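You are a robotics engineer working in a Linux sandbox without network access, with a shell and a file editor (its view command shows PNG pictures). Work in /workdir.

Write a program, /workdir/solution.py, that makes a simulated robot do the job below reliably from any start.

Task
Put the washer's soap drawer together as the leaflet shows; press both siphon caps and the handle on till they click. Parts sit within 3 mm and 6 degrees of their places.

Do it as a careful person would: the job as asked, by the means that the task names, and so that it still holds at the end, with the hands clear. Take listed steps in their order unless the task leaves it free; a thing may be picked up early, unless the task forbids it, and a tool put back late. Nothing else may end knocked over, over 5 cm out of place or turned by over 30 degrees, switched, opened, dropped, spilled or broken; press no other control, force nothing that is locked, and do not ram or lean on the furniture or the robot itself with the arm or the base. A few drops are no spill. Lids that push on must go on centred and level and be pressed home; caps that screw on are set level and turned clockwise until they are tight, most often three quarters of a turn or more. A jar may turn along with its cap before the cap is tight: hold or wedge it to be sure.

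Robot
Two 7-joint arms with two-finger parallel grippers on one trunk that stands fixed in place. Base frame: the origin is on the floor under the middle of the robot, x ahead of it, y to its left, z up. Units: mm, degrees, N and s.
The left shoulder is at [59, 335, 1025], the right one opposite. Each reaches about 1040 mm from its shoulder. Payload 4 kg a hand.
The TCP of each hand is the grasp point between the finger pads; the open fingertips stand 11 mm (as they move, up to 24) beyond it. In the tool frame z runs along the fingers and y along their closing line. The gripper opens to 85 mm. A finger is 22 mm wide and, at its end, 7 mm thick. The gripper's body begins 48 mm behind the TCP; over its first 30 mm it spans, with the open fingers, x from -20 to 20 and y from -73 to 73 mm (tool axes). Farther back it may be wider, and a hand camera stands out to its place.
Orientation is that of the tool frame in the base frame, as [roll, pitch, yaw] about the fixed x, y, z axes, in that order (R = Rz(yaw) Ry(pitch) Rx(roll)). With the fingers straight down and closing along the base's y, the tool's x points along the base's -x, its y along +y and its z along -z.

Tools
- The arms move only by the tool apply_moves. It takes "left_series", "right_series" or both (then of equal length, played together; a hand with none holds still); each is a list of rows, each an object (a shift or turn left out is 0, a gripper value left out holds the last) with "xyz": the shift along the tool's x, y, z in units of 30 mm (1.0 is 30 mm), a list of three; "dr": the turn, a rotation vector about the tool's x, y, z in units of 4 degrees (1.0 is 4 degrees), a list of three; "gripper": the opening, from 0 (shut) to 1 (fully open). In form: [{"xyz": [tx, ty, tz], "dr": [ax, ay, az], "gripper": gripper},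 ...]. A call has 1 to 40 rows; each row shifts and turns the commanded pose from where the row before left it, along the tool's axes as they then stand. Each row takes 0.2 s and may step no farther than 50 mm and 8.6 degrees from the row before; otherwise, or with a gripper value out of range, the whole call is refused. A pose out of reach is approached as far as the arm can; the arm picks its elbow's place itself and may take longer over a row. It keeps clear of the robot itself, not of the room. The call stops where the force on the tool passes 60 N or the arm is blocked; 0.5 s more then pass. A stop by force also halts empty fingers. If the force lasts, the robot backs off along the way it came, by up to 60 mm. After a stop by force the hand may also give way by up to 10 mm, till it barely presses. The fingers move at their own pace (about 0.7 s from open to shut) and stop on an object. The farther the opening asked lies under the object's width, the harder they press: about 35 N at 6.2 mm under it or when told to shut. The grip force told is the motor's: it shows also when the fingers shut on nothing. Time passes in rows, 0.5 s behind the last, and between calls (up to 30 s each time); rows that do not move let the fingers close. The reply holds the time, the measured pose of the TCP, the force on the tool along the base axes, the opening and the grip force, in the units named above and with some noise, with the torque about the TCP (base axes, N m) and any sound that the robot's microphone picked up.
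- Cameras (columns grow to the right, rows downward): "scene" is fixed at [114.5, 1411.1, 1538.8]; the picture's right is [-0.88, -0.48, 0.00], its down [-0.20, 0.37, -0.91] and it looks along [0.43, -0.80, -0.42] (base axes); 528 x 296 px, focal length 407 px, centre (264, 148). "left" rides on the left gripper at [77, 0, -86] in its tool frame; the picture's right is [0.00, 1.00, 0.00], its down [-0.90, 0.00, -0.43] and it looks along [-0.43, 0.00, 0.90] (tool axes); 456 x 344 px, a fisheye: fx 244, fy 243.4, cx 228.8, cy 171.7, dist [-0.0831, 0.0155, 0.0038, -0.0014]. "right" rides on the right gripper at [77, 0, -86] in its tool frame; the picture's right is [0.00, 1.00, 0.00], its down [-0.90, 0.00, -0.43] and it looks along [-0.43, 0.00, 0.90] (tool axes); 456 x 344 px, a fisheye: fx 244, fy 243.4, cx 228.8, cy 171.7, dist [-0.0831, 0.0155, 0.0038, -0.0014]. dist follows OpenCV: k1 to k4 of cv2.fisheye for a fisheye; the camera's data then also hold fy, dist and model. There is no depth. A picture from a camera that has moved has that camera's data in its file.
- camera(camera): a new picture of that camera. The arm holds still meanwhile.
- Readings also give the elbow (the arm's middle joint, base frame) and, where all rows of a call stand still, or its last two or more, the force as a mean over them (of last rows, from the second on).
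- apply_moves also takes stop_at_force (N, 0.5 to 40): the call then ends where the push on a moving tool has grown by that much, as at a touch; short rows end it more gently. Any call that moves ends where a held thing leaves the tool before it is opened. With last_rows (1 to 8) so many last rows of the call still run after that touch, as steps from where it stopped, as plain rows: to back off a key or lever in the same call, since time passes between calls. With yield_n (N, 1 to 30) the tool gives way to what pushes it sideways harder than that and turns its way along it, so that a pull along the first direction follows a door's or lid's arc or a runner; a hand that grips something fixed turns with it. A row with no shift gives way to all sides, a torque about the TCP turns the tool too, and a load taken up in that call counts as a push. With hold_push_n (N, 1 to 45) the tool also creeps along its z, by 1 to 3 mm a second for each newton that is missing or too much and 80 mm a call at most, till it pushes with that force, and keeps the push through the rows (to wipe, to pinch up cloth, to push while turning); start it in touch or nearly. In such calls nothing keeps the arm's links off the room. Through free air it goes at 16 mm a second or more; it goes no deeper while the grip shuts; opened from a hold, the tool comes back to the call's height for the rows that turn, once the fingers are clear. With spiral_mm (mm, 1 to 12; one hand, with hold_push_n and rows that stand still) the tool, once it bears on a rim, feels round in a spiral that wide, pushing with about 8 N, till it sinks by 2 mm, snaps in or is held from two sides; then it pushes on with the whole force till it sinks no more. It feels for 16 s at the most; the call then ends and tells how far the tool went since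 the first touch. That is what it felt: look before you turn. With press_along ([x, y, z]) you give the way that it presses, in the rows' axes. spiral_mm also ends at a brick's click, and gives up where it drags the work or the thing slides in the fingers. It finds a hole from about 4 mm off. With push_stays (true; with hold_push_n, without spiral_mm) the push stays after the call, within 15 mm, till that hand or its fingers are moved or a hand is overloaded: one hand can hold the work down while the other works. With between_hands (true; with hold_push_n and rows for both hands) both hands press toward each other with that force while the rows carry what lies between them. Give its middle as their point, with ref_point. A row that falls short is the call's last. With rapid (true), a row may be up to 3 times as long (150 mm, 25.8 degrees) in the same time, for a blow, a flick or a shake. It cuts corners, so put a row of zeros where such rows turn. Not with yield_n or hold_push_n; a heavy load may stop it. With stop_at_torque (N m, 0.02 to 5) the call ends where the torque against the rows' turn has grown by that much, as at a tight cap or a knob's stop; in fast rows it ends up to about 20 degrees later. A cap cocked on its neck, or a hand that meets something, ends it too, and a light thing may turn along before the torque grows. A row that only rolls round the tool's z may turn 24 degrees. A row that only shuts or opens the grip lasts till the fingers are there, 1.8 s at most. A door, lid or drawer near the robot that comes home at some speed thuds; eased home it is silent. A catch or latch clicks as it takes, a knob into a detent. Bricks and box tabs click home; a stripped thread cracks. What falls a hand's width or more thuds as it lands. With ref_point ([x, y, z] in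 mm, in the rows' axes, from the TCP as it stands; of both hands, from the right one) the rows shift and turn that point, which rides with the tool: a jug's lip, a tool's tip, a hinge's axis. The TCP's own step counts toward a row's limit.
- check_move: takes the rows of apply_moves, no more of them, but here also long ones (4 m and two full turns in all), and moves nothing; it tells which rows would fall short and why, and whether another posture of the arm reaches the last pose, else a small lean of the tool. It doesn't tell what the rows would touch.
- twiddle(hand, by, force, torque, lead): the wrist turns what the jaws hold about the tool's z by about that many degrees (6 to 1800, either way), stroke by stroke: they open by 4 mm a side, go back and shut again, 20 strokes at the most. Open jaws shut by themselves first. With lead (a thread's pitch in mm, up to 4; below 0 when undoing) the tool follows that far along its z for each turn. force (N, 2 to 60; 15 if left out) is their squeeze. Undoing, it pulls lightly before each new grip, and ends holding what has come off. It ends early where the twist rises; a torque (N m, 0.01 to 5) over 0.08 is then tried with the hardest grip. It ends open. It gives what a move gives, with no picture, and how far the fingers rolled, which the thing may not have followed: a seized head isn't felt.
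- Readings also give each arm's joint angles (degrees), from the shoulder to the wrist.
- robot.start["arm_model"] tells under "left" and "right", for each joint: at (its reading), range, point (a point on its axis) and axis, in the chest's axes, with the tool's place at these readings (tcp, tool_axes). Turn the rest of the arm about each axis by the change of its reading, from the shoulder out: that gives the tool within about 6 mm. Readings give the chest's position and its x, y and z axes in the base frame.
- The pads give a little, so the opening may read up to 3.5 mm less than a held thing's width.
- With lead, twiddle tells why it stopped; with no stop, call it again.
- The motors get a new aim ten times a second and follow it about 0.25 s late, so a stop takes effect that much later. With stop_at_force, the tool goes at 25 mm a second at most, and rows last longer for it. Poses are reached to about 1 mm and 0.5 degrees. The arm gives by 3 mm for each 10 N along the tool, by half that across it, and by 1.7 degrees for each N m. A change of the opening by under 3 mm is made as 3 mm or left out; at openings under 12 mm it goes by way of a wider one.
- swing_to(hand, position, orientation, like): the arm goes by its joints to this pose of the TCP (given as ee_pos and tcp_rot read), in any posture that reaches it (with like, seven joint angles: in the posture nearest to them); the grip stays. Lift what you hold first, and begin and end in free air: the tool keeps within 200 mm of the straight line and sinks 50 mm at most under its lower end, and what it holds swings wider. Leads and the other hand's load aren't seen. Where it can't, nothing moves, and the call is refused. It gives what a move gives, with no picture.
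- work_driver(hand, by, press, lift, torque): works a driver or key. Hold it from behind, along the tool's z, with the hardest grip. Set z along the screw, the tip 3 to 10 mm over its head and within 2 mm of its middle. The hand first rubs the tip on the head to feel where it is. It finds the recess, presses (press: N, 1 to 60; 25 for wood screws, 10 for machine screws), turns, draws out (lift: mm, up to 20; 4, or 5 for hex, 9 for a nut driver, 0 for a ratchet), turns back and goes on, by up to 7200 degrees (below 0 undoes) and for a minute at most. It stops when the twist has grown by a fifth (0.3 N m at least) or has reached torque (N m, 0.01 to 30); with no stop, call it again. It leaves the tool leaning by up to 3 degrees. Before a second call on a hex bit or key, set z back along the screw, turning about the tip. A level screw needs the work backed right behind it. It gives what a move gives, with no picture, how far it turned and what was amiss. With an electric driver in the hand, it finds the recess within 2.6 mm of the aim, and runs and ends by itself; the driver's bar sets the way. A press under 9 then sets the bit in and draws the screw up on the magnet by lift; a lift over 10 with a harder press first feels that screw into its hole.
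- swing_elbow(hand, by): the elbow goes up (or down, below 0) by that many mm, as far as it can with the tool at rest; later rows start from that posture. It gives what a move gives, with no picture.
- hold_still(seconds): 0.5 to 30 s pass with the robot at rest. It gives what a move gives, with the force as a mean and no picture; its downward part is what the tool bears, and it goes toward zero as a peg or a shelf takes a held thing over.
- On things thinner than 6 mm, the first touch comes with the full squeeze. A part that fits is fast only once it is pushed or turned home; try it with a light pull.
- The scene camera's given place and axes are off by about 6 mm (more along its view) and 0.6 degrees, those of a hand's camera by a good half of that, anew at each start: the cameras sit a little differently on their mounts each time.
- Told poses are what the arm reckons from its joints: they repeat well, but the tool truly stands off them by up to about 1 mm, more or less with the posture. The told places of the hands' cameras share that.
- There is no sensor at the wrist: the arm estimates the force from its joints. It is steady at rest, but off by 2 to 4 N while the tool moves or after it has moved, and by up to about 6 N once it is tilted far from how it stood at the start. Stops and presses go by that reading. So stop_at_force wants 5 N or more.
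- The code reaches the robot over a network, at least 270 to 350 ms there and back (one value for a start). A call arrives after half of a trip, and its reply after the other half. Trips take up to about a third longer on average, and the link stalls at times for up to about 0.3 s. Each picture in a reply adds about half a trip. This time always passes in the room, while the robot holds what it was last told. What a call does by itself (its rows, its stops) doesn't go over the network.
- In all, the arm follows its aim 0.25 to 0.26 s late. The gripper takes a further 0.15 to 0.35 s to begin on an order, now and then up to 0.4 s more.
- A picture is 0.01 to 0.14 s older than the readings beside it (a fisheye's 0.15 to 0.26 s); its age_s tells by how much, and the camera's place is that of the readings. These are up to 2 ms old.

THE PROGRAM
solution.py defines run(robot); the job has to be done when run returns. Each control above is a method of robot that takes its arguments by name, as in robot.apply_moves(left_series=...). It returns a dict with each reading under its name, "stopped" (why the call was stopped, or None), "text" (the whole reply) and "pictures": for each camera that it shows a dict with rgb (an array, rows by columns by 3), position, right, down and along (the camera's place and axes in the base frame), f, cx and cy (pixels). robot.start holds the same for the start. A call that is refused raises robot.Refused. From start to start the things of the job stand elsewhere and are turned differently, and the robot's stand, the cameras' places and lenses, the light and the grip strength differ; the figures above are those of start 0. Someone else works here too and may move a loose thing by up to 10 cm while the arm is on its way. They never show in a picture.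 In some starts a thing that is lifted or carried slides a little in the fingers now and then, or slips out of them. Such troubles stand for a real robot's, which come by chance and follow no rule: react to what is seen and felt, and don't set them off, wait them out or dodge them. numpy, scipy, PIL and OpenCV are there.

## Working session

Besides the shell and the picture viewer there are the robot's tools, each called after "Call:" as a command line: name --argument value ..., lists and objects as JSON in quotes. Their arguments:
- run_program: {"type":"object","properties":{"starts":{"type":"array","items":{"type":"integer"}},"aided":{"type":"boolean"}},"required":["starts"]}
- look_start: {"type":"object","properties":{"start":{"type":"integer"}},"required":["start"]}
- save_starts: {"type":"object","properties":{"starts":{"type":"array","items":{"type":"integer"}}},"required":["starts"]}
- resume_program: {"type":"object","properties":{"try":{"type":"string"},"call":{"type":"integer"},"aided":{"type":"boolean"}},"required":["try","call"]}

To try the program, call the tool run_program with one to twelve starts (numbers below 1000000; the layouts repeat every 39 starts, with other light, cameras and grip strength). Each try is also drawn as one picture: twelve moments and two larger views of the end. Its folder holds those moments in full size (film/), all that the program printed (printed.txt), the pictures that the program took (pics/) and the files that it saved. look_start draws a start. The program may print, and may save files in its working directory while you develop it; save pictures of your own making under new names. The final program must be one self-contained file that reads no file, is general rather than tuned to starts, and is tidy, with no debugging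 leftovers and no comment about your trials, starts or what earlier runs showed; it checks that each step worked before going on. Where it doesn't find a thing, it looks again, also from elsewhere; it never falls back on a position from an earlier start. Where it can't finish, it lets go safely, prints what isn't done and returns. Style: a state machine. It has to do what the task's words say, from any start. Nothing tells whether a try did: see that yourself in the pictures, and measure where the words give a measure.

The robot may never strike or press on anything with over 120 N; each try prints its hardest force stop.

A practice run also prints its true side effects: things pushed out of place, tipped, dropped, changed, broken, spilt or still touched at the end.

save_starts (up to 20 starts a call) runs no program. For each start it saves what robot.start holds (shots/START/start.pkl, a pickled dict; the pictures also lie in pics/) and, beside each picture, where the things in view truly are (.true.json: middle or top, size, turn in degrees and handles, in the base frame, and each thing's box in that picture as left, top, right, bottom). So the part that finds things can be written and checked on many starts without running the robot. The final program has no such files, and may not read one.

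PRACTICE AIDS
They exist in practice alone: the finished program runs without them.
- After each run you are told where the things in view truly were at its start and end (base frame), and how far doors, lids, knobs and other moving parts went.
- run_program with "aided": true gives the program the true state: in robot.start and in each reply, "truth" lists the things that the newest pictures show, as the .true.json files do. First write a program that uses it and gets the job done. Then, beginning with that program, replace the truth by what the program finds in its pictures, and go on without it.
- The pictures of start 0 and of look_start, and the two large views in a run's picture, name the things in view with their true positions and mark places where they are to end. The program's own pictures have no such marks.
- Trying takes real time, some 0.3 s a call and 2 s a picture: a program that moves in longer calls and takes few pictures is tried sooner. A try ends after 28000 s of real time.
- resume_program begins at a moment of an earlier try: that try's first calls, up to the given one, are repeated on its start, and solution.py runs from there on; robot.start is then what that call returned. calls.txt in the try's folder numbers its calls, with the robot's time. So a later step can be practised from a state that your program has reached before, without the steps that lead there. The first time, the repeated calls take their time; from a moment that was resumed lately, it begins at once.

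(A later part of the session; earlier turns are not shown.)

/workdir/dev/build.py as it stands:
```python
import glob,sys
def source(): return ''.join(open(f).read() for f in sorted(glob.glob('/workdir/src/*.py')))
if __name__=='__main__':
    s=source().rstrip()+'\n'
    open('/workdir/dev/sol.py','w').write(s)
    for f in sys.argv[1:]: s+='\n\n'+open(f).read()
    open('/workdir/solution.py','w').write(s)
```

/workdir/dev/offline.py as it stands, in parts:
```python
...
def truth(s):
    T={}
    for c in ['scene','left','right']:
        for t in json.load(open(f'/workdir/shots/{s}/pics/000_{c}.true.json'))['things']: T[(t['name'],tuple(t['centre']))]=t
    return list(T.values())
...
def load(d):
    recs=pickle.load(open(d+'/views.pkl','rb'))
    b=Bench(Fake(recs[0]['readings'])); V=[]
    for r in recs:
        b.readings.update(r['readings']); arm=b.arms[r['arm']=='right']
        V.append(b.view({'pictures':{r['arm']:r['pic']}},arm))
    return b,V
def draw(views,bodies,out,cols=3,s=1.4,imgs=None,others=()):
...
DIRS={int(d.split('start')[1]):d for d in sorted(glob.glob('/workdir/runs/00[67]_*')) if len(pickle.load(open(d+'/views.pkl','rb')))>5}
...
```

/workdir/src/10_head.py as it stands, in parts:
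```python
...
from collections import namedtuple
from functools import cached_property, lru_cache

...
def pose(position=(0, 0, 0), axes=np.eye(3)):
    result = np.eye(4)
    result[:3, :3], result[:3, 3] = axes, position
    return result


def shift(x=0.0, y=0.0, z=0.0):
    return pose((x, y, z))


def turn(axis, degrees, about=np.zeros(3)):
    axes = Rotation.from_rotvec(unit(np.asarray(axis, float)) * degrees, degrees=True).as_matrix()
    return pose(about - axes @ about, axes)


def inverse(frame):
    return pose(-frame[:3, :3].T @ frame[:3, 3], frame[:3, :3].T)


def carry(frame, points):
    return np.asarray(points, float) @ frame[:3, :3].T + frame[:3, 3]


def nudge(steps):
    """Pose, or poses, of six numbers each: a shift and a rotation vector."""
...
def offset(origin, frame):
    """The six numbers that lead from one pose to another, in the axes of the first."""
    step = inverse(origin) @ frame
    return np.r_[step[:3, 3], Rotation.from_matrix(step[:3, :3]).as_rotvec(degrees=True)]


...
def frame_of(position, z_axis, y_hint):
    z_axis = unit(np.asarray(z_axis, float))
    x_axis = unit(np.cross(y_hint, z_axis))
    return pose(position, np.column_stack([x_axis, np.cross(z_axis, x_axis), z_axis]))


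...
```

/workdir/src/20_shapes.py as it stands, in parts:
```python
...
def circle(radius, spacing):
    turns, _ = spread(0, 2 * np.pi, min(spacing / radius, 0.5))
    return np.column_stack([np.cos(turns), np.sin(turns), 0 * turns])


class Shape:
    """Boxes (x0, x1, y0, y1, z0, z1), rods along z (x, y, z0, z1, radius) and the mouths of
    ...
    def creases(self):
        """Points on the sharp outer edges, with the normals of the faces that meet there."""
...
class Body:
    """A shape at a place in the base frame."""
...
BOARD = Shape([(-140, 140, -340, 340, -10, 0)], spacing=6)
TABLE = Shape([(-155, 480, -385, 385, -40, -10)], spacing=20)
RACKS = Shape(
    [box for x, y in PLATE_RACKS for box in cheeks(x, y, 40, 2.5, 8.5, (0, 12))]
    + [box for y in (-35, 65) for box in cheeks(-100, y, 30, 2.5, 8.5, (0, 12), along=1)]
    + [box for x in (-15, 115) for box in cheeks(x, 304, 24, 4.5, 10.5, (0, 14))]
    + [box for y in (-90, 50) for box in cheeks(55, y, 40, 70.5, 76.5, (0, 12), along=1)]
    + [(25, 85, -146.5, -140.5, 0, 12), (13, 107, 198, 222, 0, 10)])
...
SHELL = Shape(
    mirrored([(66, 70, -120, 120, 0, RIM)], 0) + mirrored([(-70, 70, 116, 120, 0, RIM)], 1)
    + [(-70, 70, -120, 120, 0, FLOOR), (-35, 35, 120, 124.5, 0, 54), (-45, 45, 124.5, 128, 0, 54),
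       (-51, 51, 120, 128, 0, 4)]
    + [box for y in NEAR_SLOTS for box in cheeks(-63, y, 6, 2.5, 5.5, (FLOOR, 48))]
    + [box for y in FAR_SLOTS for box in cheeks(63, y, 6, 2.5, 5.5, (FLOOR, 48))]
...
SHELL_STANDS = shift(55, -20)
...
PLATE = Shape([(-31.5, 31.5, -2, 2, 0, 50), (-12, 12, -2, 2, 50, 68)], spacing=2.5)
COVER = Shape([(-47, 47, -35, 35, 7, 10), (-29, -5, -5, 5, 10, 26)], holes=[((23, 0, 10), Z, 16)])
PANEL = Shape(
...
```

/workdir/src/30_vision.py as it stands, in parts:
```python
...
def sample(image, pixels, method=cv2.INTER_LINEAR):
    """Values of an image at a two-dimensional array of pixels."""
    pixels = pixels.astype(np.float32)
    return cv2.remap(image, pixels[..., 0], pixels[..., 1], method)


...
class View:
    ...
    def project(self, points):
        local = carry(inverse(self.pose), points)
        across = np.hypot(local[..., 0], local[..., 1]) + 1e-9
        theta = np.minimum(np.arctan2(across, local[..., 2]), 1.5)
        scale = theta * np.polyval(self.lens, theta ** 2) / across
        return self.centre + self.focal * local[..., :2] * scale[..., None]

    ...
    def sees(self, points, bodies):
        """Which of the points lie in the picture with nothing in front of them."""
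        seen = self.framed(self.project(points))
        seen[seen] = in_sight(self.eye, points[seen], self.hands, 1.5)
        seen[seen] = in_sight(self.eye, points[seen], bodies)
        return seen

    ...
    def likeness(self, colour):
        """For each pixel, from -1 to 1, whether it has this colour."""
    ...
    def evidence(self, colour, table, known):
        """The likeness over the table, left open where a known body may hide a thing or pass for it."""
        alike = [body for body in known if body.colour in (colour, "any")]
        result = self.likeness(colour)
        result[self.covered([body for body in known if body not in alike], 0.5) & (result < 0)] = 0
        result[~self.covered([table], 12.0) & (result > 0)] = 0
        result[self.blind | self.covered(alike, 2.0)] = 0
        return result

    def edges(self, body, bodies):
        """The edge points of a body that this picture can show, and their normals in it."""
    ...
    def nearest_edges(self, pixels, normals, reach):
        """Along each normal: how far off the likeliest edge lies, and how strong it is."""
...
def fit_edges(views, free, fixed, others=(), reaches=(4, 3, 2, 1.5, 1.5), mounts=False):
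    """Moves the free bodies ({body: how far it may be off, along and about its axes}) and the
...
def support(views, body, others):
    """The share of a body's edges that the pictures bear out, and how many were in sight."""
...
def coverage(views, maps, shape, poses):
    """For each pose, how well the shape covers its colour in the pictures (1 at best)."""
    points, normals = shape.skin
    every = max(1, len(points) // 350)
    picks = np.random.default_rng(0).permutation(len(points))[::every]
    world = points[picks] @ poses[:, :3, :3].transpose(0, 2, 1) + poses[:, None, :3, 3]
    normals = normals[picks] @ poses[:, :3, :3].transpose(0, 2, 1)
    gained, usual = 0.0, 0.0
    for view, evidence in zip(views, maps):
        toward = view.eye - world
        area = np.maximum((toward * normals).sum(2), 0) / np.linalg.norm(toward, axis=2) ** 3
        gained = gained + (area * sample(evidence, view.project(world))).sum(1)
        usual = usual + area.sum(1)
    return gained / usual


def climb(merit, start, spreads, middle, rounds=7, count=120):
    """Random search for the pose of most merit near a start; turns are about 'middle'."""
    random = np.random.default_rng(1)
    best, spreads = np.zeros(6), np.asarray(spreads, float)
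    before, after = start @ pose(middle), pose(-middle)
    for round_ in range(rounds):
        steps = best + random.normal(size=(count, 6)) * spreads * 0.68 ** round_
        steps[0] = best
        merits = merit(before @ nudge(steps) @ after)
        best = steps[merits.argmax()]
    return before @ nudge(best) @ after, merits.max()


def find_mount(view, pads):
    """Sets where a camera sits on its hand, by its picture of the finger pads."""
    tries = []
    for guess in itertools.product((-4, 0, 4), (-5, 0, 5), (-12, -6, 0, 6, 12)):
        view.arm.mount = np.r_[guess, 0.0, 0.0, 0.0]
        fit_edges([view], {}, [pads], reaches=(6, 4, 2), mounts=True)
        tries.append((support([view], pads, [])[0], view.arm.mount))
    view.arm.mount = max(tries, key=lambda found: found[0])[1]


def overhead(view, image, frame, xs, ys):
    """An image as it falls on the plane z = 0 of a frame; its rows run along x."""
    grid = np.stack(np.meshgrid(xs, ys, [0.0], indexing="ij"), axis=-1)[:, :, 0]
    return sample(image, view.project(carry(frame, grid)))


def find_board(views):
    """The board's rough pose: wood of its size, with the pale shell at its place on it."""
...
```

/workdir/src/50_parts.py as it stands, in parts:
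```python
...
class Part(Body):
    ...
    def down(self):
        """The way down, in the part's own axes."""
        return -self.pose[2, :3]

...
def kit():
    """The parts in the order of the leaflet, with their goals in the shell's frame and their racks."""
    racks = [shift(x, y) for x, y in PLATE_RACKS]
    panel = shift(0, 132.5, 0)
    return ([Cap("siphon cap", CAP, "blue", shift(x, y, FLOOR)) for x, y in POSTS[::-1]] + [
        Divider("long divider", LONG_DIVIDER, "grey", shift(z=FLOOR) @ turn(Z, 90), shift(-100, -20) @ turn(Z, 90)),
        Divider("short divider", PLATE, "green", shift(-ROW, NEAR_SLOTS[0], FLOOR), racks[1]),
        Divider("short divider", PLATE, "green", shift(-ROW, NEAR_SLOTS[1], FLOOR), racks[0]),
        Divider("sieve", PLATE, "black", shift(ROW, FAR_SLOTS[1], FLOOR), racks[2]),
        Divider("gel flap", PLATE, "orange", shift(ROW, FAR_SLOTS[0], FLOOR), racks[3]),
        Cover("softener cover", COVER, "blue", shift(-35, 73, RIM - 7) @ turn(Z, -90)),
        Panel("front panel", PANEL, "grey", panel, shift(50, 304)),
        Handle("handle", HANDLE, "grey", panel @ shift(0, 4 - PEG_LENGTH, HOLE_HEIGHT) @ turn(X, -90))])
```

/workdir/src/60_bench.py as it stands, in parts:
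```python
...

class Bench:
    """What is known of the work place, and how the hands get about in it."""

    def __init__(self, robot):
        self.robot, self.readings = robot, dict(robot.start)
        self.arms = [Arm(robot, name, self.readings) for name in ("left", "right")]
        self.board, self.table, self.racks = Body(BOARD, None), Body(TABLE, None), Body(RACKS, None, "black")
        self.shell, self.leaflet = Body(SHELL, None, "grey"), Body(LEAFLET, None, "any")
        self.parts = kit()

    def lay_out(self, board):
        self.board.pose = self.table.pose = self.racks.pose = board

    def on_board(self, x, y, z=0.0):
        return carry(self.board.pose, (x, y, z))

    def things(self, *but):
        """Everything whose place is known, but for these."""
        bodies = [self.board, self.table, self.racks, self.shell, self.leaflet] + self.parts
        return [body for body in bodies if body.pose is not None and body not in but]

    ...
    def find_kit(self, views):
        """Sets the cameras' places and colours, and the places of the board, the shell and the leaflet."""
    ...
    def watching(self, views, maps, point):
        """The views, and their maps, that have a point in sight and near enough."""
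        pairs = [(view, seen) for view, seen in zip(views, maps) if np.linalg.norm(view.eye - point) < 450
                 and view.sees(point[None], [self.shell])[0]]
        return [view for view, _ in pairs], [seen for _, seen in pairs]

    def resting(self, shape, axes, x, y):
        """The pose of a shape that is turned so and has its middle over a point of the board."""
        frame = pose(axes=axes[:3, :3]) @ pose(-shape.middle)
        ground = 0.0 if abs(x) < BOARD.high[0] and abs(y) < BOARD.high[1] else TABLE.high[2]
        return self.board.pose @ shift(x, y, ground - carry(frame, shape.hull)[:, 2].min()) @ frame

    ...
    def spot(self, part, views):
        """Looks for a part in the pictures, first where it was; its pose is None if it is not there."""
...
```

View /workdir/tmp/a.png

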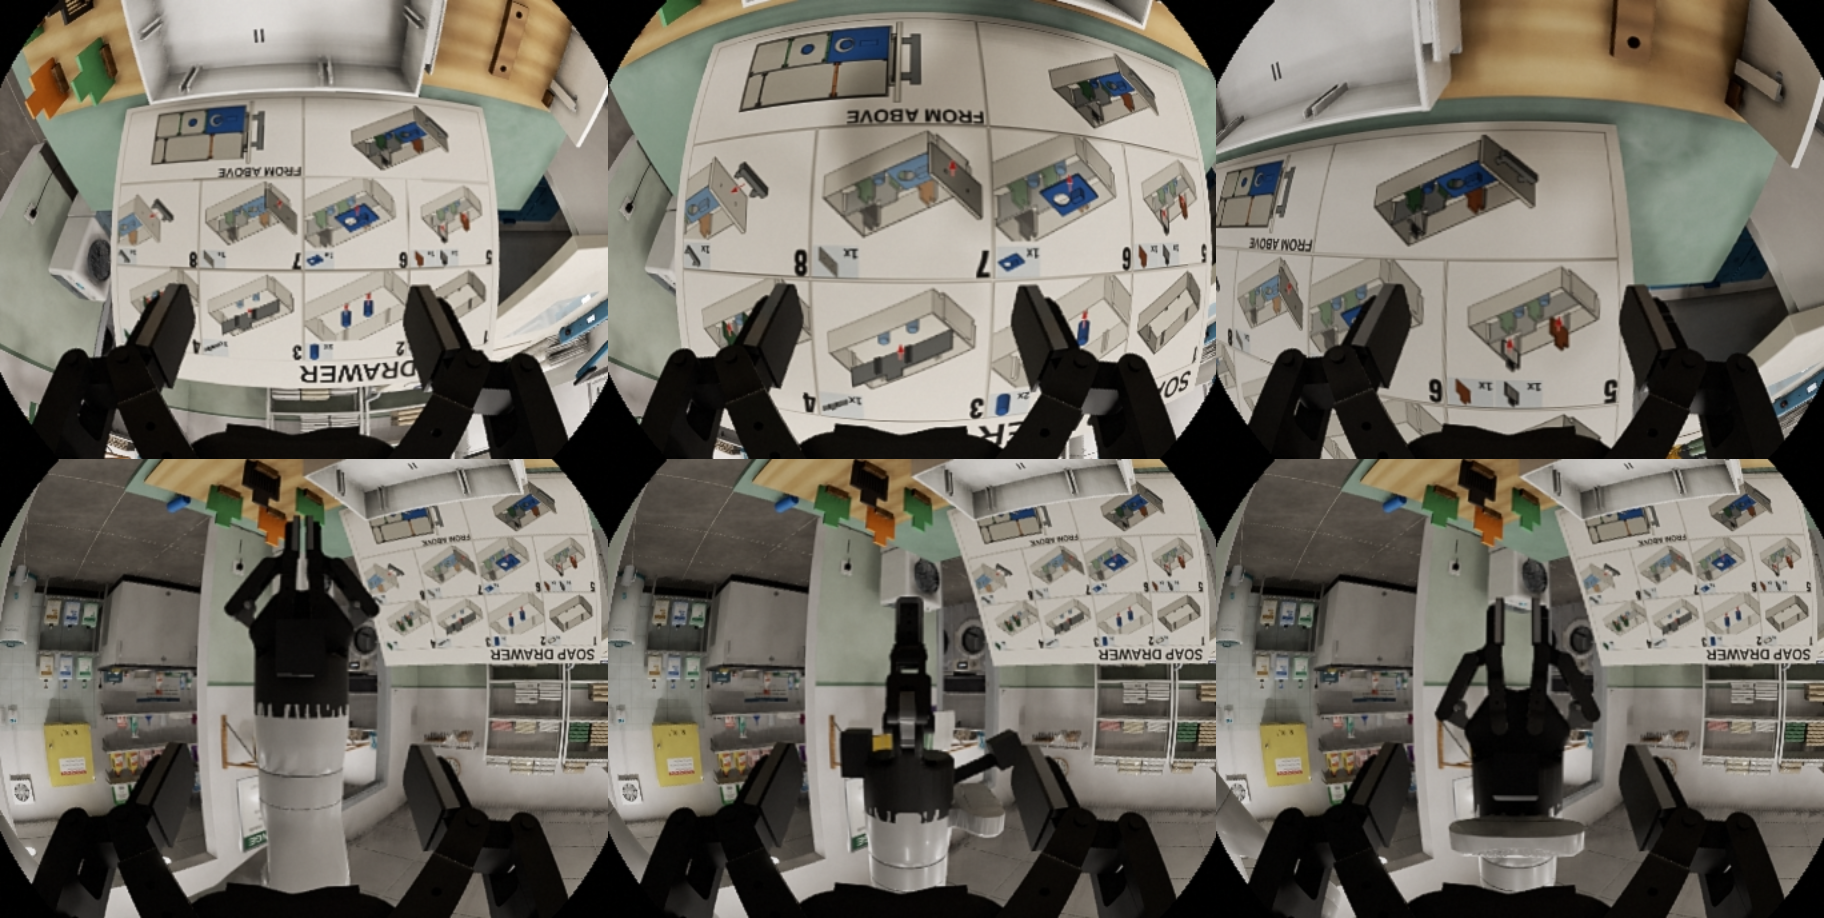

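View /workdir/tmp/f1.png

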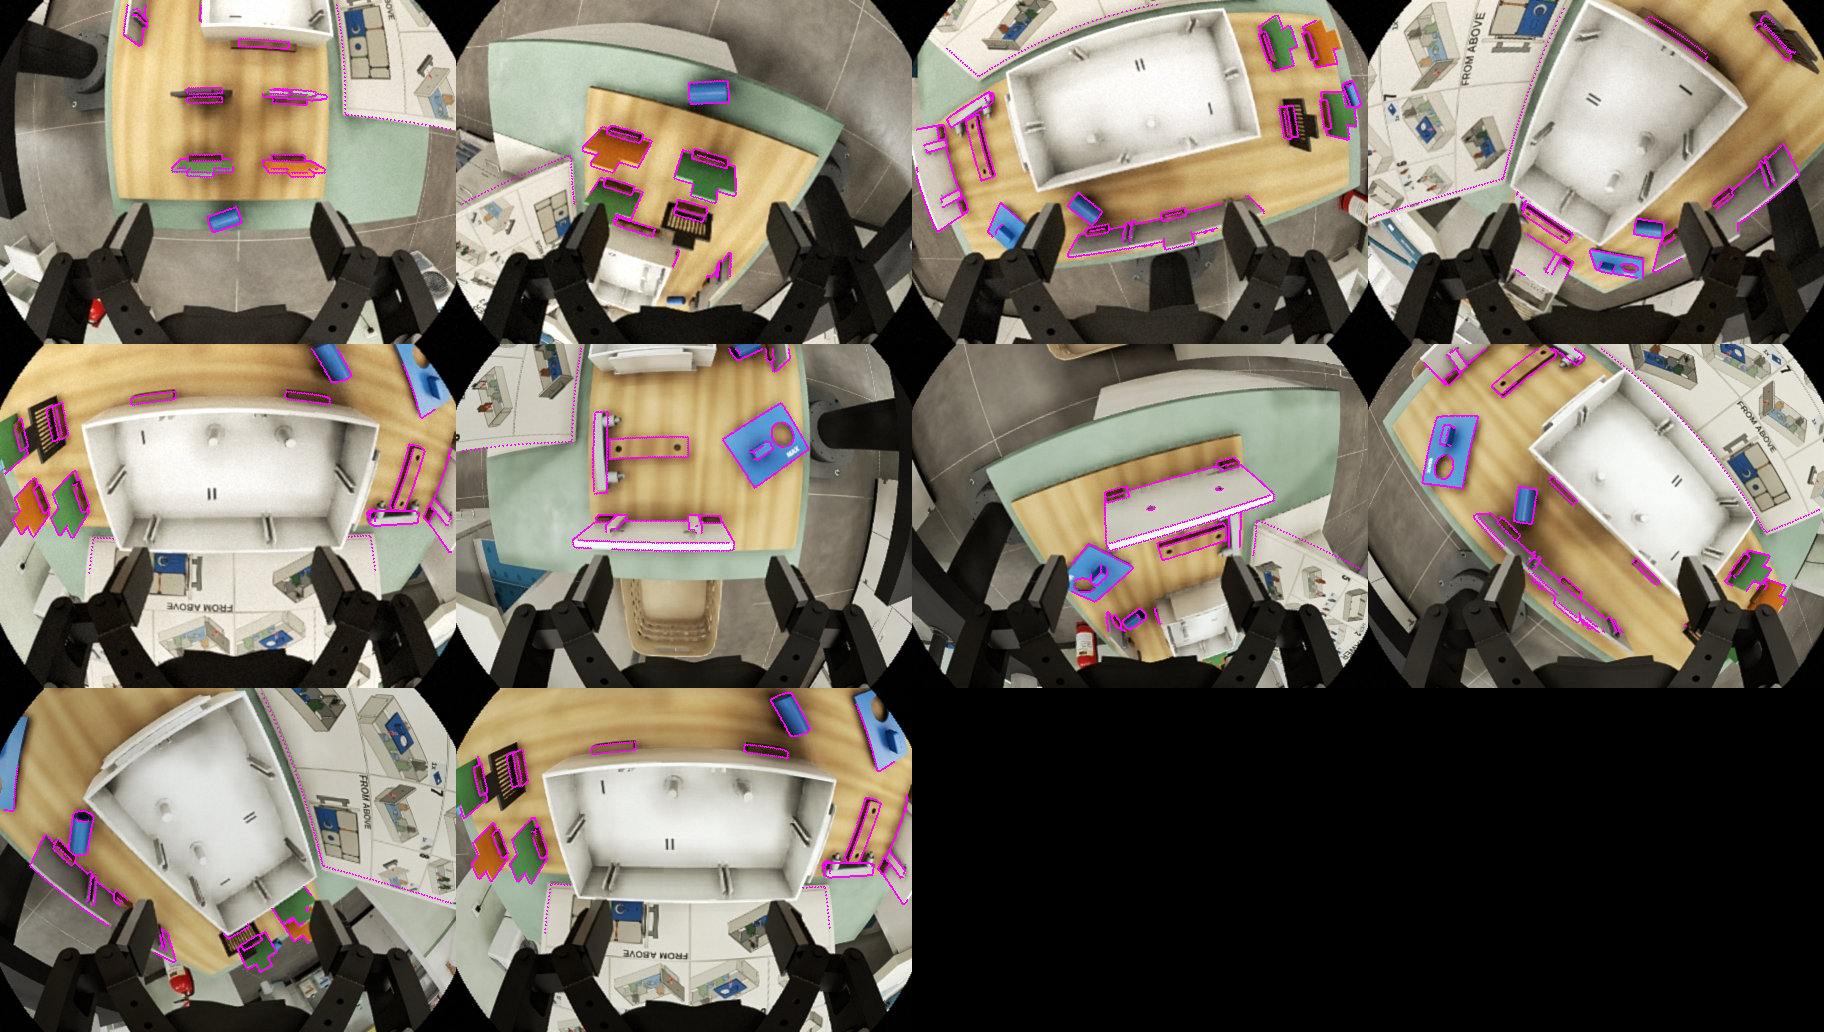

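```bash
cd /workdir/dev; cat > t_crop.py <<'E'
from offline import *
# rectified crops around a part in the closest views
name=sys.argv[1]; ims=[]
for s in [int(a) for a in sys.argv[2:]]:
    b,V=load(DIRS[s]); b.lay_out(find_board(V[:2])); b.shell.pose=b.board.pose@SHELL_STANDS; b.find_kit(V); V=V[2:]
    for p in b.parts:
        if p.home is not None: p.pose=b.board.pose@p.home
    p=[p for p in b.parts if p.name.startswith(name)][0]
    if p.home is None: b.spot(p,V)
    c=p.middle
    vs=sorted([v for v in V if v.sees(c[None],[b.shell])[0]],key=lambda v:np.linalg.norm(v.eye-c))[:4]
    for v in vs:
        f=frame_of(c,c-v.eye,-Z); g=np.linspace(-60,60,400)
        P=carry(f,np.stack(np.meshgrid(g,g,[0.]),-1)[:,:,0])
        ims.append(sample(v.rgb,v.project(P),cv2.INTER_CUBIC).clip(0,255))
while len(ims)%4: ims.append(ims[0]*0)
cv2.imwrite('../tmp/a.png',np.vstack([np.hstack(ims[i:i+4]) for i in range(0,len(ims),4)])[:,:,::-1])
E
python3 t_crop.py sieve 1; cp ../tmp/a.png ../tmp/b.png; python3 t_crop.py softener 1 12; python3 -c "
import cv2,numpy as np
cv2.imwrite('../tmp/a.png',np.vstack([cv2.imread('../tmp/b.png'),cv2.imread('../tmp/a.png')]))"
```

```text
[ WARN:0@8.020] global loadsave.cpp:1063 imwrite_ Unsupported depth image for selected encoder is fallbacked to CV_8U.
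[ WARN:0@23.561] global loadsave.cpp:1063 imwrite_ Unsupported depth image for selected encoder is fallbacked to CV_8U.
```

View /workdir/tmp/a.png

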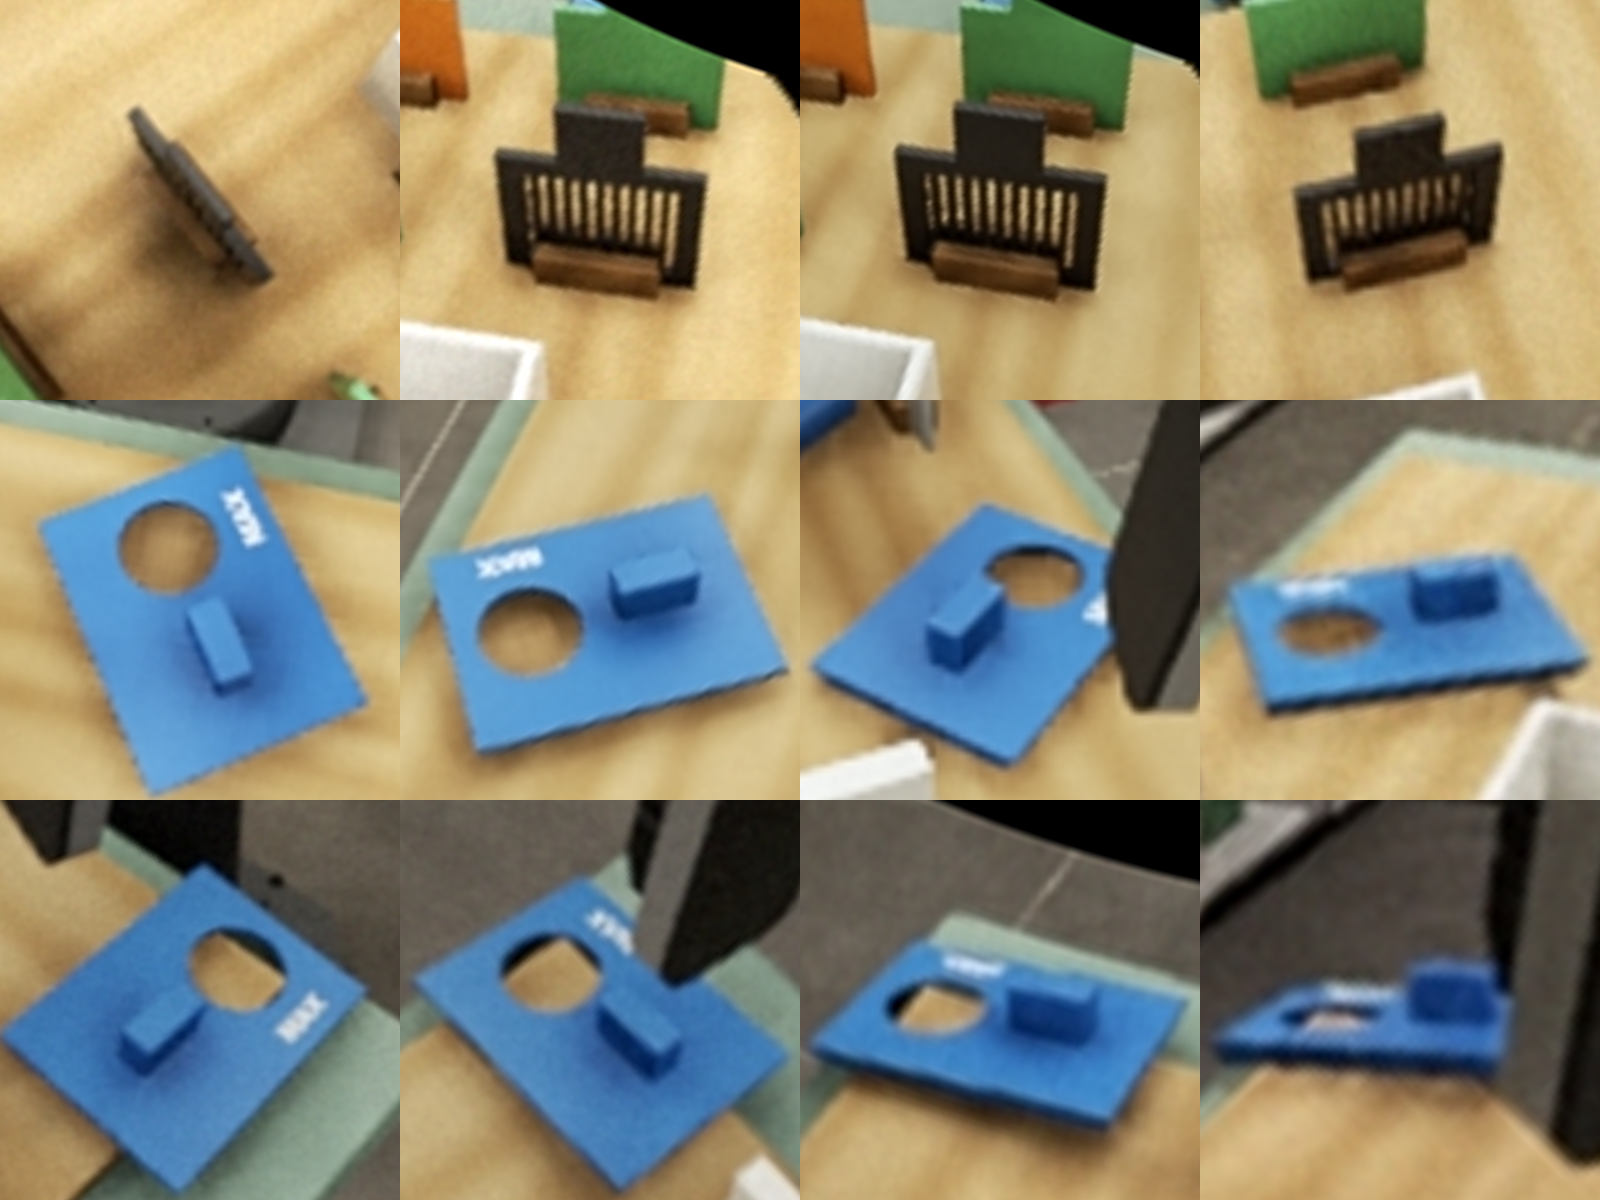

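```bash
cd /workdir/dev; cat > t_cache.py <<'E'
from offline import *
out={}
for s,d in sorted(DIRS.items()):
    b,V=load(d); b.lay_out(find_board(V[:2])); b.shell.pose=b.board.pose@SHELL_STANDS; b.find_kit(V)
    out[s]=dict(shell=b.shell.pose,leaflet=b.leaflet.pose,mounts=[a.mount for a in b.arms],white=[a.white for a in b.arms],drift=[v.drift for v in V])
pickle.dump(out,open('kit.pkl','wb'))
E
python3 t_cache.py
cat >> offline.py <<'E'
def ready(s):
    k=pickle.load(open('/workdir/dev/kit.pkl','rb'))[s]; b,V=load(DIRS[s])
    b.shell.pose,b.leaflet.pose=k['shell'],k['leaflet']; b.lay_out(b.shell.pose@inverse(SHELL_STANDS))
    for a,m,w in zip(b.arms,k['mounts'],k['white']): a.mount,a.white=m,w
    for v,d in zip(V,k['drift']): v.drift=d
    for p in b.parts:
        if p.home is not None: p.pose=b.board.pose@p.home
    return b,V[2:]
E
cat > t_cover.py <<'E'
from offline import *
data=[]
for s in (0,1,2,13,22,28):
    b,V=ready(s); t=[t for t in truth(s) if 'cover' in t['name']][0]
    place=pose(np.array(t['centre'])-(0,0,13))@turn(Z,t['yaw'])
    data.append((b,[v for v in V if np.linalg.norm(v.eye-t['centre'])<330],place))
def ev(P):
    z0,z1,hx,hy,k0,k1,kw,kt,hc,hr=P
    sh=Shape([(-hx,hx,-hy,hy,z0,z1),(k0,k1,-kw,kw,z1,kt)],holes=[((hc,0,z1),Z,hr)])
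    tot=0;n=0;offs=[]
    for b,V,place in data:
        c=Body(sh,place.copy())
        for v in V: v.d0=v.drift.copy()
        fit_edges(V,{c:np.array([2,2,.3,.3,.3,2])},[],b.things(),reaches=(3,2,1.5))
        for v in V:
            p,nn=v.edges(c,[c]+b.things())
            if len(p):
                d,st=v.nearest_edges(v.project(carry(c.pose,p)),nn,2); tot+=(np.exp(-(d/.5)**2)*(st>4)).sum(); n+=len(d)
            v.drift=v.d0
        offs.append(offset(place,c.pose)[:3])
    return tot/n,np.mean(offs,0).round(1)
P=np.array([8,12,47,35,-29,-5,5,26,23,16.]); best=ev(P); print(best)
for it in range(2):
    for i in range(len(P)):
        for d in (1,-1,.5,-.5)[2*it:2*it+2]:
            while True:
                Q=P.copy();Q[i]+=d; r=ev(Q)
                if r[0]>best[0]: P,best=Q,r
                else: break
    print(P,best)
E
time python3 t_cover.py
```

```text
(np.float64(0.6780341570300726), array([ 0.4, -0.1, -0.5]))
[ 12.  12.  47.  35. -29.  -4.   5.  27.  23.  16.] (np.float64(0.7904183805101755), array([ 0.3,  0.6, -0.6]))
[ 12.   12.   47.   35.  -28.5  -4.    5.   27.5  23.   16. ] (np.float64(0.7937246169928043), array([ 0.3,  0.6, -0.6]))
real	0m20.224s
user	0m20.272s
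sys	0m0.136s
```

```bash
cd /workdir; python3 - <<'E'
import re
def sub(f,a,b):
    s=open(f).read(); assert s.count(a)==1,(f,a,s.count(a)); open(f,'w').write(s.replace(a,b))
sub('src/20_shapes.py','COVER = Shape([(-47, 47, -35, 35, 7, 10), (-29, -5, -5, 5, 10, 26)], holes=[((23, 0, 10), Z, 16)])',
 'COVER = Shape([(-47, 47, -35, 35, 9, 12), (-28.5, -4.5, -5, 5, 12, 26), (-42, -39, -30, 30, 0, 9), (41, 44, -30, 30, 0, 9)],\n              holes=[((23, 0, 12), Z, 16)])')
sub('src/30_vision.py','result = self.likeness(colour)\n','result = cv2.morphologyEx(self.likeness(colour), cv2.MORPH_CLOSE, np.ones((3, 3)), iterations=2)\n')
sub('src/30_vision.py','return gained / usual\n','return gained / usual.mean()\n')
s=open('src/30_vision.py').read()
a=s.index('def climb('); b=s.index('def find_mount')
s=s[:a]+'''def climb(merit, start, spreads, middle, rounds=6, count=80, settle=lambda poses: poses):
    """Random search for the pose of most merit near a start, by shifts along the base's axes and turns about 'middle'."""
    random, best = np.random.default_rng(1), start
    for round_ in range(rounds):
        steps = random.normal(size=(count, 6)) * np.asarray(spreads, float) * 0.7 ** round_
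        steps[0] = 0
        pivot = pose(carry(best, middle))
        poses = settle(pivot @ nudge(steps) @ inverse(pivot) @ best)
        best = poses[merit(poses).argmax()]
    return best


'''+s[b:]
open('src/30_vision.py','w').write(s)
s=open('src/60_bench.py').read()
a=s.index('    def resting(')
s=s[:a]+'''    def lift(self, shape, poses):
        """How far each pose of a shape would have to rise to rest on the board, the table or what is fixed there."""
        local = inverse(self.board.pose) @ poses
        points = shape.creases[0][::3] @ local[:, :3, :3].transpose(0, 2, 1) + local[:, None, :3, 3]
        cells = np.clip(np.round(points[..., :2] - TABLE.low[:2]).astype(int), 0, np.array(RELIEF.shape) - 1)
        return (RELIEF[cells[..., 0], cells[..., 1]] - points[..., 2]).max(1)

    def settle(self, shape, poses):
        poses = np.array(poses)
        poses[:, 2, 3] += self.lift(shape, poses)
        return poses

    def guesses(self, part, views, maps):
        """Resting poses of a part that cover the biggest patches of its colour, the best first."""
        xs, ys = np.arange(TABLE.low[0], 300, 4.0), np.arange(TABLE.low[1], TABLE.high[1], 4.0)
        plan = sum(overhead(view, np.maximum(seen, 0), self.board.pose @ shift(z=10), xs, ys)
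                   for view, seen in zip(views, maps))
        shape, found = part.shape, []
        size = np.linalg.norm(shape.high - shape.low)
        plan = cv2.GaussianBlur(plan, (0, 0), size / 28)
        for _ in range(4):
            row, column = np.unravel_index(plan.argmax(), plan.shape)
            spot = self.on_board(xs[row], ys[column], 12)
            near = self.watching(views, maps, spot)

            def merit(poses):
                return coverage(*near, shape, poses) - 0.006 * (poses @ np.r_[shape.middle, 1] - np.r_[spot, 1])[:, 2]

            for rest in part.rests if plan.max() > 0.08 and near[0] else ():
                poses = self.settle(shape, [pose(spot) @ turn(Z, yaw) @ rest @ pose(-shape.middle)
                                            for yaw in range(0, 360, 15)])
                first = merit(poses).argmax()
                for best in poses[[first, (first + 12) % 24]]:
                    for spreads in ((size / 9, size / 9, 0, 0, 0, 14), (2, 2, 0, 5, 5, 3)):
                        best = climb(merit, best, spreads, shape.middle, settle=partial(self.settle, shape))
                    found.append((merit(best[None])[0], best))
            cv2.circle(plan, (int(column), int(row)), int(size / 8), 0, -1)
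        return [place for value, place in sorted(found, key=lambda guess: -guess[0]) if value > 0.08]

    def refine(self, part, views, maps, start):
        """Fits a part from a rough pose, and tells how well the pictures bear that out (1 at best)."""
        part.pose = start
        views, maps = self.watching(views, maps, part.middle)
        if not views:
            return 0.0
        others = self.things(part)
        fit_edges(views, {part: np.array([3, 3, 3, 5, 5, 5])}, [], others, reaches=(5, 4, 3, 2, 1.5, 1.5))
        share, count = support(views, part, others)
        cover = coverage(views, maps, part.shape, part.pose[None])[0]
        return share * min(count / 40, 1) * np.clip(cover / 0.4, 0, 1)

    def spot(self, part, views):
        """Looks for a part in the pictures, first where it was; its pose is None if it is not there."""
        maps, found = self.evidence(part, views), [(0.0, None)]
        for start in [part.pose] if part.pose is not None else []:
            found.append((self.refine(part, views, maps, start), part.pose))
        if found[-1][0] < 0.6:
            for start in self.guesses(part, views, maps)[:5]:
                found.append((self.refine(part, views, maps, start), part.pose))
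        self.merits = [round(float(m), 2) for m, _ in found[1:]]
        merit, place = max(found, key=lambda result: result[0])
        part.pose = place if merit > 0.45 else None
        return part.pose is not None
'''
s=s.replace('''

class Bench:''','''

def relief():
    """The height of what is fixed on the table, for each square millimetre."""
    heights = np.full((TABLE.high - TABLE.low)[:2].astype(int), TABLE.high[2])
    for box in [*BOARD.boxes, *RACKS.boxes, *(SHELL.boxes + SHELL_STANDS[:3, 3:])]:
        (x0, x1), (y0, y1) = np.round(box[:2] - TABLE.low[:2, None]).astype(int)
        heights[x0 + 1:x1, y0 + 1:y1] = np.maximum(heights[x0 + 1:x1, y0 + 1:y1], box[2, 1])
    return heights


RELIEF = relief()


class Bench:''')
open('src/60_bench.py','w').write(s)
sub('src/10_head.py','cached_property, lru_cache','cached_property, lru_cache, partial')
sub('src/50_parts.py','@ turn(X, -90))])','@ turn(X, -90),\n               shift(60, 210, 3))])\n')
E
cd dev; cat > t_find.py <<'E'
from offline import *
sel=[int(a) for a in sys.argv[1:]]
for s,d in sorted(DIRS.items()):
    if sel and s not in sel: continue
    b,V=ready(s); TT=truth(s)
    print('start',s)
    for p in sorted(b.parts,key=lambda p:(p.home is None or p.name=='handle',-len(p.shape.hull))):
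        t0=time.time(); ok=b.spot(p,V)
        c=[t for t in TT if p.name in t['name']]
        if ok:
            e=min([p.middle-t['centre'] for t in c],key=np.linalg.norm) if c else np.zeros(3)
        if not ok or len(b.merits)>1 or np.abs(e).max()>4.9: print('   ',p.name,e.round(1) if ok else 'NOT FOUND',p.down.round(2) if ok else '',b.merits,round(time.time()-t0,1))
    if sel: draw(V,[p for p in b.parts if p.pose is not None]+[b.leaflet,b.racks],f'../tmp/f{s}.png',4,1,others=[b.shell])
E
export OMP_NUM_THREADS=1 OPENBLAS_NUM_THREADS=1; python3 t_find.py 0 1 2 6 10 > ../tmp/o1 & python3 t_find.py 12 13 17 22 25 28 > ../tmp/o2; wait; cat ../tmp/o1 ../tmp/o2
```

```text
start 0
    sieve NOT FOUND  [0.22] 6.8
    softener cover [-0.2  1.2 -2.7] [-0.02 -0.03 -1.  ] [0.88, 0.43, 0.88, 0.63] 3.6
    handle NOT FOUND  [0.0, 0.24, 0.41, 0.24, 0.24, 0.4] 5.7
    siphon cap [-0.7  0.5  0.5] [-0.27 -0.96 -0.01] [0.81, 0.83, 0.9, 0.9, 0.88] 4.9
    siphon cap [-0.7  0.7  0.8] [ 0.32 -0.89 -0.32] [0.82, 0.83, 0.82, 0.83, 0.65] 4.8
start 1
    sieve NOT FOUND  [0.31] 5.2
    softener cover [-1.   1.2 -3.2] [ 0.02 -0.04 -1.  ] [0.9, 0.7, 0.9, 0.3] 3.9
    handle [-0.9  0.4 -1. ] [-0.01 -0.98 -0.19] [0.0, 0.63, 0.46, 0.66, 0.46, 0.48] 6.8
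    siphon cap [-0.6 -0.3 -0.6] [-0.2  -0.98  0.  ] [0.76, 0.77, 0.76, 0.73, 0.87] 5.7
    siphon cap [-1.8 -0.3  0.3] [-0.2  -0.98 -0.01] [0.75, 0.76, 0.76, 0.75, 0.77] 4.1
start 2
    sieve NOT FOUND  [0.24] 5.0
    softener cover [-0.1 -1.1 -3.6] [-0.   -0.02 -1.  ] [0.89, 0.89, 0.71, 0.21] 2.9
    handle [ 171.2 -753.6    4.3] [ 0.01 -0.1   0.99] [0.0, 0.25, 0.31, 0.23, 0.24, 0.48] 4.8
    siphon cap [-0.1  0.1  0.6] [-0.01 -1.   -0.01] [0.77, 0.75, 0.82, 0.83, 0.87] 3.4
    siphon cap [ 4.7 -2.8  9.7] [-0.06 -0.34 -0.94] [0.76, 0.78, 0.82, 0.76, 0.87] 2.7
start 6
    sieve NOT FOUND  [0.31] 5.9
    softener cover [-0.3  0.3 -2.5] [ 0.02  0.02 -1.  ] [0.86, 0.66, 0.85, 0.65] 3.4
    handle [ 0.7 -0.2 -1.5] [ 0.01 -1.   -0.07] [0.0, 0.34, 0.75, 0.28, 0.3, 0.55] 6.6
    siphon cap [1.3 0.1 1.8] [-0.23 -0.96  0.17] [0.57, 0.55, 0.84, 0.77, 0.47] 3.3
    siphon cap [0.8 0.5 1.3] [-0.03 -1.    0.01] [0.59, 0.63, 0.58, 0.57, 0.46] 3.3
start 10
    sieve NOT FOUND  [0.19] 5.4
    softener cover [-0.6  1.1 -2.8] [ 0.02 -0.03 -1.  ] [0.87, 0.87, 0.66, 0.47] 2.8
    handle [-1.1  1.6 -1.8] [ 0.   -1.    0.04] [0.0, 0.77, 0.29, 0.54, 0.35, 0.36] 4.0
    siphon cap [-2.   1.7 -0.8] [ 0.02 -1.   -0.08] [0.8, 0.81, 0.81, 0.81, 0.81] 2.8
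    siphon cap [-11.9  -1.8  -7. ] [ 0.19  0.29 -0.94] [0.71, 0.77, 0.52, 0.51, 0.53] 2.8
start 12
    softener cover [-0.9  0.9 -3.7] [ 0.09 -0.19 -0.98] [0.86, 0.66, 0.46, 0.36] 3.5
    handle [ 0.8  0.7 -1.1] [-0.01 -1.   -0.04] [0.0, 0.75, 0.75, 0.54, 0.5, 0.52] 8.0
    siphon cap [ 0.4  1.6 -0.3] [ 0.23 -0.97 -0.  ] [0.86, 0.87, 0.85, 0.86, 0.86] 6.9
    siphon cap [0.8 1.  0.9] [-0.09 -1.   -0.  ] [0.9, 0.91, 0.91, 0.9, 0.23] 5.5
start 13
    softener cover [-0.4  0.9 -3. ] [ 0.01 -0.03 -1.  ] [0.9, 0.65, 0.9, 0.43] 4.0
    siphon cap [-0.3  0.  -0.4] [ 0.08 -1.   -0.05] [0.85, 0.85, 0.87, 0.87, 0.81] 5.5
    siphon cap [0.1 0.2 0.4] [ 0.23 -0.97 -0.  ] [0.81, 0.81, 0.81, 0.82, 0.44] 5.6
start 17
    gel flap [-0.  -0.5 -5. ] [ 0.01 -0.01 -1.  ] [0.88] 1.4
    softener cover [-1.9 -0.  -3.6] [-0.02 -0.02 -1.  ] [0.92, 0.42, 0.28, 0.68, 0.38] 3.6
    handle [-1.   0.7 -1.1] [-0.01  0.07 -1.  ] [0.0, 0.73, 0.74, 0.51, 0.52, 0.46] 7.8
    siphon cap [-0.6 -0.5 -0.2] [ 0.12 -0.99  0.02] [0.83, 0.83, 0.88, 0.88, 0.87] 5.6
    siphon cap [-1.2 -0.3 -0.7] [ 0.01 -0.97 -0.25] [0.84, 0.83, 0.84, 0.84, 0.46] 3.6
start 22
    softener cover [-0.3 -0.  -2.9] [-0.    0.01 -1.  ] [0.84, 0.84, 0.65, 0.65, 0.84] 3.8
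    handle [-0.5  0.2 -2.1] [ 0.   -1.   -0.09] [0.0, 0.72, 0.72, 0.53, 0.49, 0.52] 7.7
    siphon cap [-0.3 -0.  -0.5] [-0.05 -1.   -0.02] [0.86, 0.86, 0.5, 0.6, 0.89] 3.7
    siphon cap [-0.6 -0.6 -1.5] [ 0.03 -0.96  0.28] [0.86, 0.86, 0.56, 0.63, 0.86] 2.9
start 25
    gel flap [ 0.6 -0.6 -5. ] [-0. -0. -1.] [0.89] 1.3
    softener cover [-0.7  1.  -3.4] [ 0.01  0.04 -1.  ] [0.9, 0.4, 0.41, 0.27] 2.7
    handle [ 0.7  1.5 -1.1] [ 0.   -0.99  0.16] [0.0, 0.81, 0.83, 0.66, 0.51, 0.51] 7.2
    siphon cap [0.5 0.1 0.8] [-0.28 -0.96 -0.03] [0.93, 0.94, 0.91, 0.91, 0.91] 4.3
    siphon cap [ 0.1 -0.  -0.5] [-0.07 -1.    0.01] [0.91, 0.91, 0.91, 0.91, 0.91] 4.9
start 28
    softener cover [-0.3 -1.1 -3.5] [-0.   -0.02 -1.  ] [0.48, 0.91, 0.67, 0.21] 2.7
    handle [ 0.9 -1.  -2.7] [-0.01 -1.    0.04] [0.0, 0.72, 0.72, 0.49, 0.52, 0.66] 6.7
    siphon cap [-0.3 -0.3  0.1] [-0. -1. -0.] [0.81, 0.82, 0.83, 0.8, 0.45] 3.6
    siphon cap [-0.2  0.4 -0.5] [-0.19 -0.98 -0.03] [0.9, 0.9, 0.91, 0.9, 0.33] 3.9
```

```bash
cd /workdir/dev; export OMP_NUM_THREADS=1 OPENBLAS_NUM_THREADS=1; sed -i 's/P=np.array(\[8,12,47,35,-29,-5,5,26,23,16.\])/P=np.array([6,9,47,35,-29,-5,5,26,23,16.])/; s/np.array(\[2,2,.3,.3,.3,2\])/np.array([2,2,2,.3,.3,2])/' t_cover.py; python3 t_cover.py > ../tmp/o1 &
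cat > t_s.py <<'E'
from offline import *
for s in (0,1,6,12,13):
    b,V=ready(s); p=b.parts[5]
    maps=b.evidence(p,V); m=b.refine(p,V,maps,p.pose); vs,ms=b.watching(V,maps,p.middle)
    print(s,m,support(vs,p,b.things(p)),[round(float(coverage([v],[e],p.shape,p.pose[None])[0]),2) for v,e in zip(vs,ms)],[a.white for a in b.arms])
    if s==1: draw(V[:6],[p],'../tmp/a.png',3,1.2,imgs=[np.dstack([e*127+128]*3) for e in maps])
E
python3 t_s.py; wait; cat ../tmp/o1
```

```text
0 0.22189819304559677 (np.float64(0.8075221238938053), 904) [-0.15, 0.2, 0.15, -0.09, 0.22, 0.1, -0.08, 0.19] [array([234.2526 , 221.72421, 204.58565], dtype=float32), array([208.24422, 201.42871, 188.63956], dtype=float32)]
1 0.30186637740376404 (np.float64(0.8472012102874432), 661) [-0.23, 0.02, 0.31, 0.09, -0.06, 0.45] [array([226.6586 , 225.3639 , 215.43646], dtype=float32), array([236.17178, 230.81488, 218.39616], dtype=float32)]
6 0.29265116087013016 (np.float64(0.794392523364486), 856) [-0.05, 0.07, 0.1, 0.03, 0.11, 0.21, 0.05, 0.45] [array([258.00293, 254.88367, 249.11336], dtype=float32), array([186.6532 , 181.6417 , 176.58588], dtype=float32)]
12 0.6656602888385218 (np.float64(0.9121405750798722), 626) [-0.19, 0.28, 0.54, 0.33, 0.11, 0.33] [array([220.35933, 216.7515 , 205.92041], dtype=float32), array([213.75063, 205.18384, 196.61925], dtype=float32)]
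13 0.5424898601011698 (np.float64(0.8176538908246226), 861) [-0.16, 0.1, 0.37, -0.01, 0.27, 0.49, 0.18, 0.53] [array([204.97134, 194.28073, 181.73431], dtype=float32), array([237.57372, 229.1674 , 214.7335 ], dtype=float32)]
(np.float64(0.7434912664182075), array([ 0.5, -0.4, -0. ]))
[  9.   9.  47.  35. -29.  -4.   5.  24.  23.  16.] (np.float64(0.8245027710453997), array([0.4, 0.1, 0.1]))
[  8.5   9.   47.   35.  -29.   -4.    5.5  24.   23.   16. ] (np.float64(0.8312064173899734), array([ 0.4,  0. , -0. ]))
```

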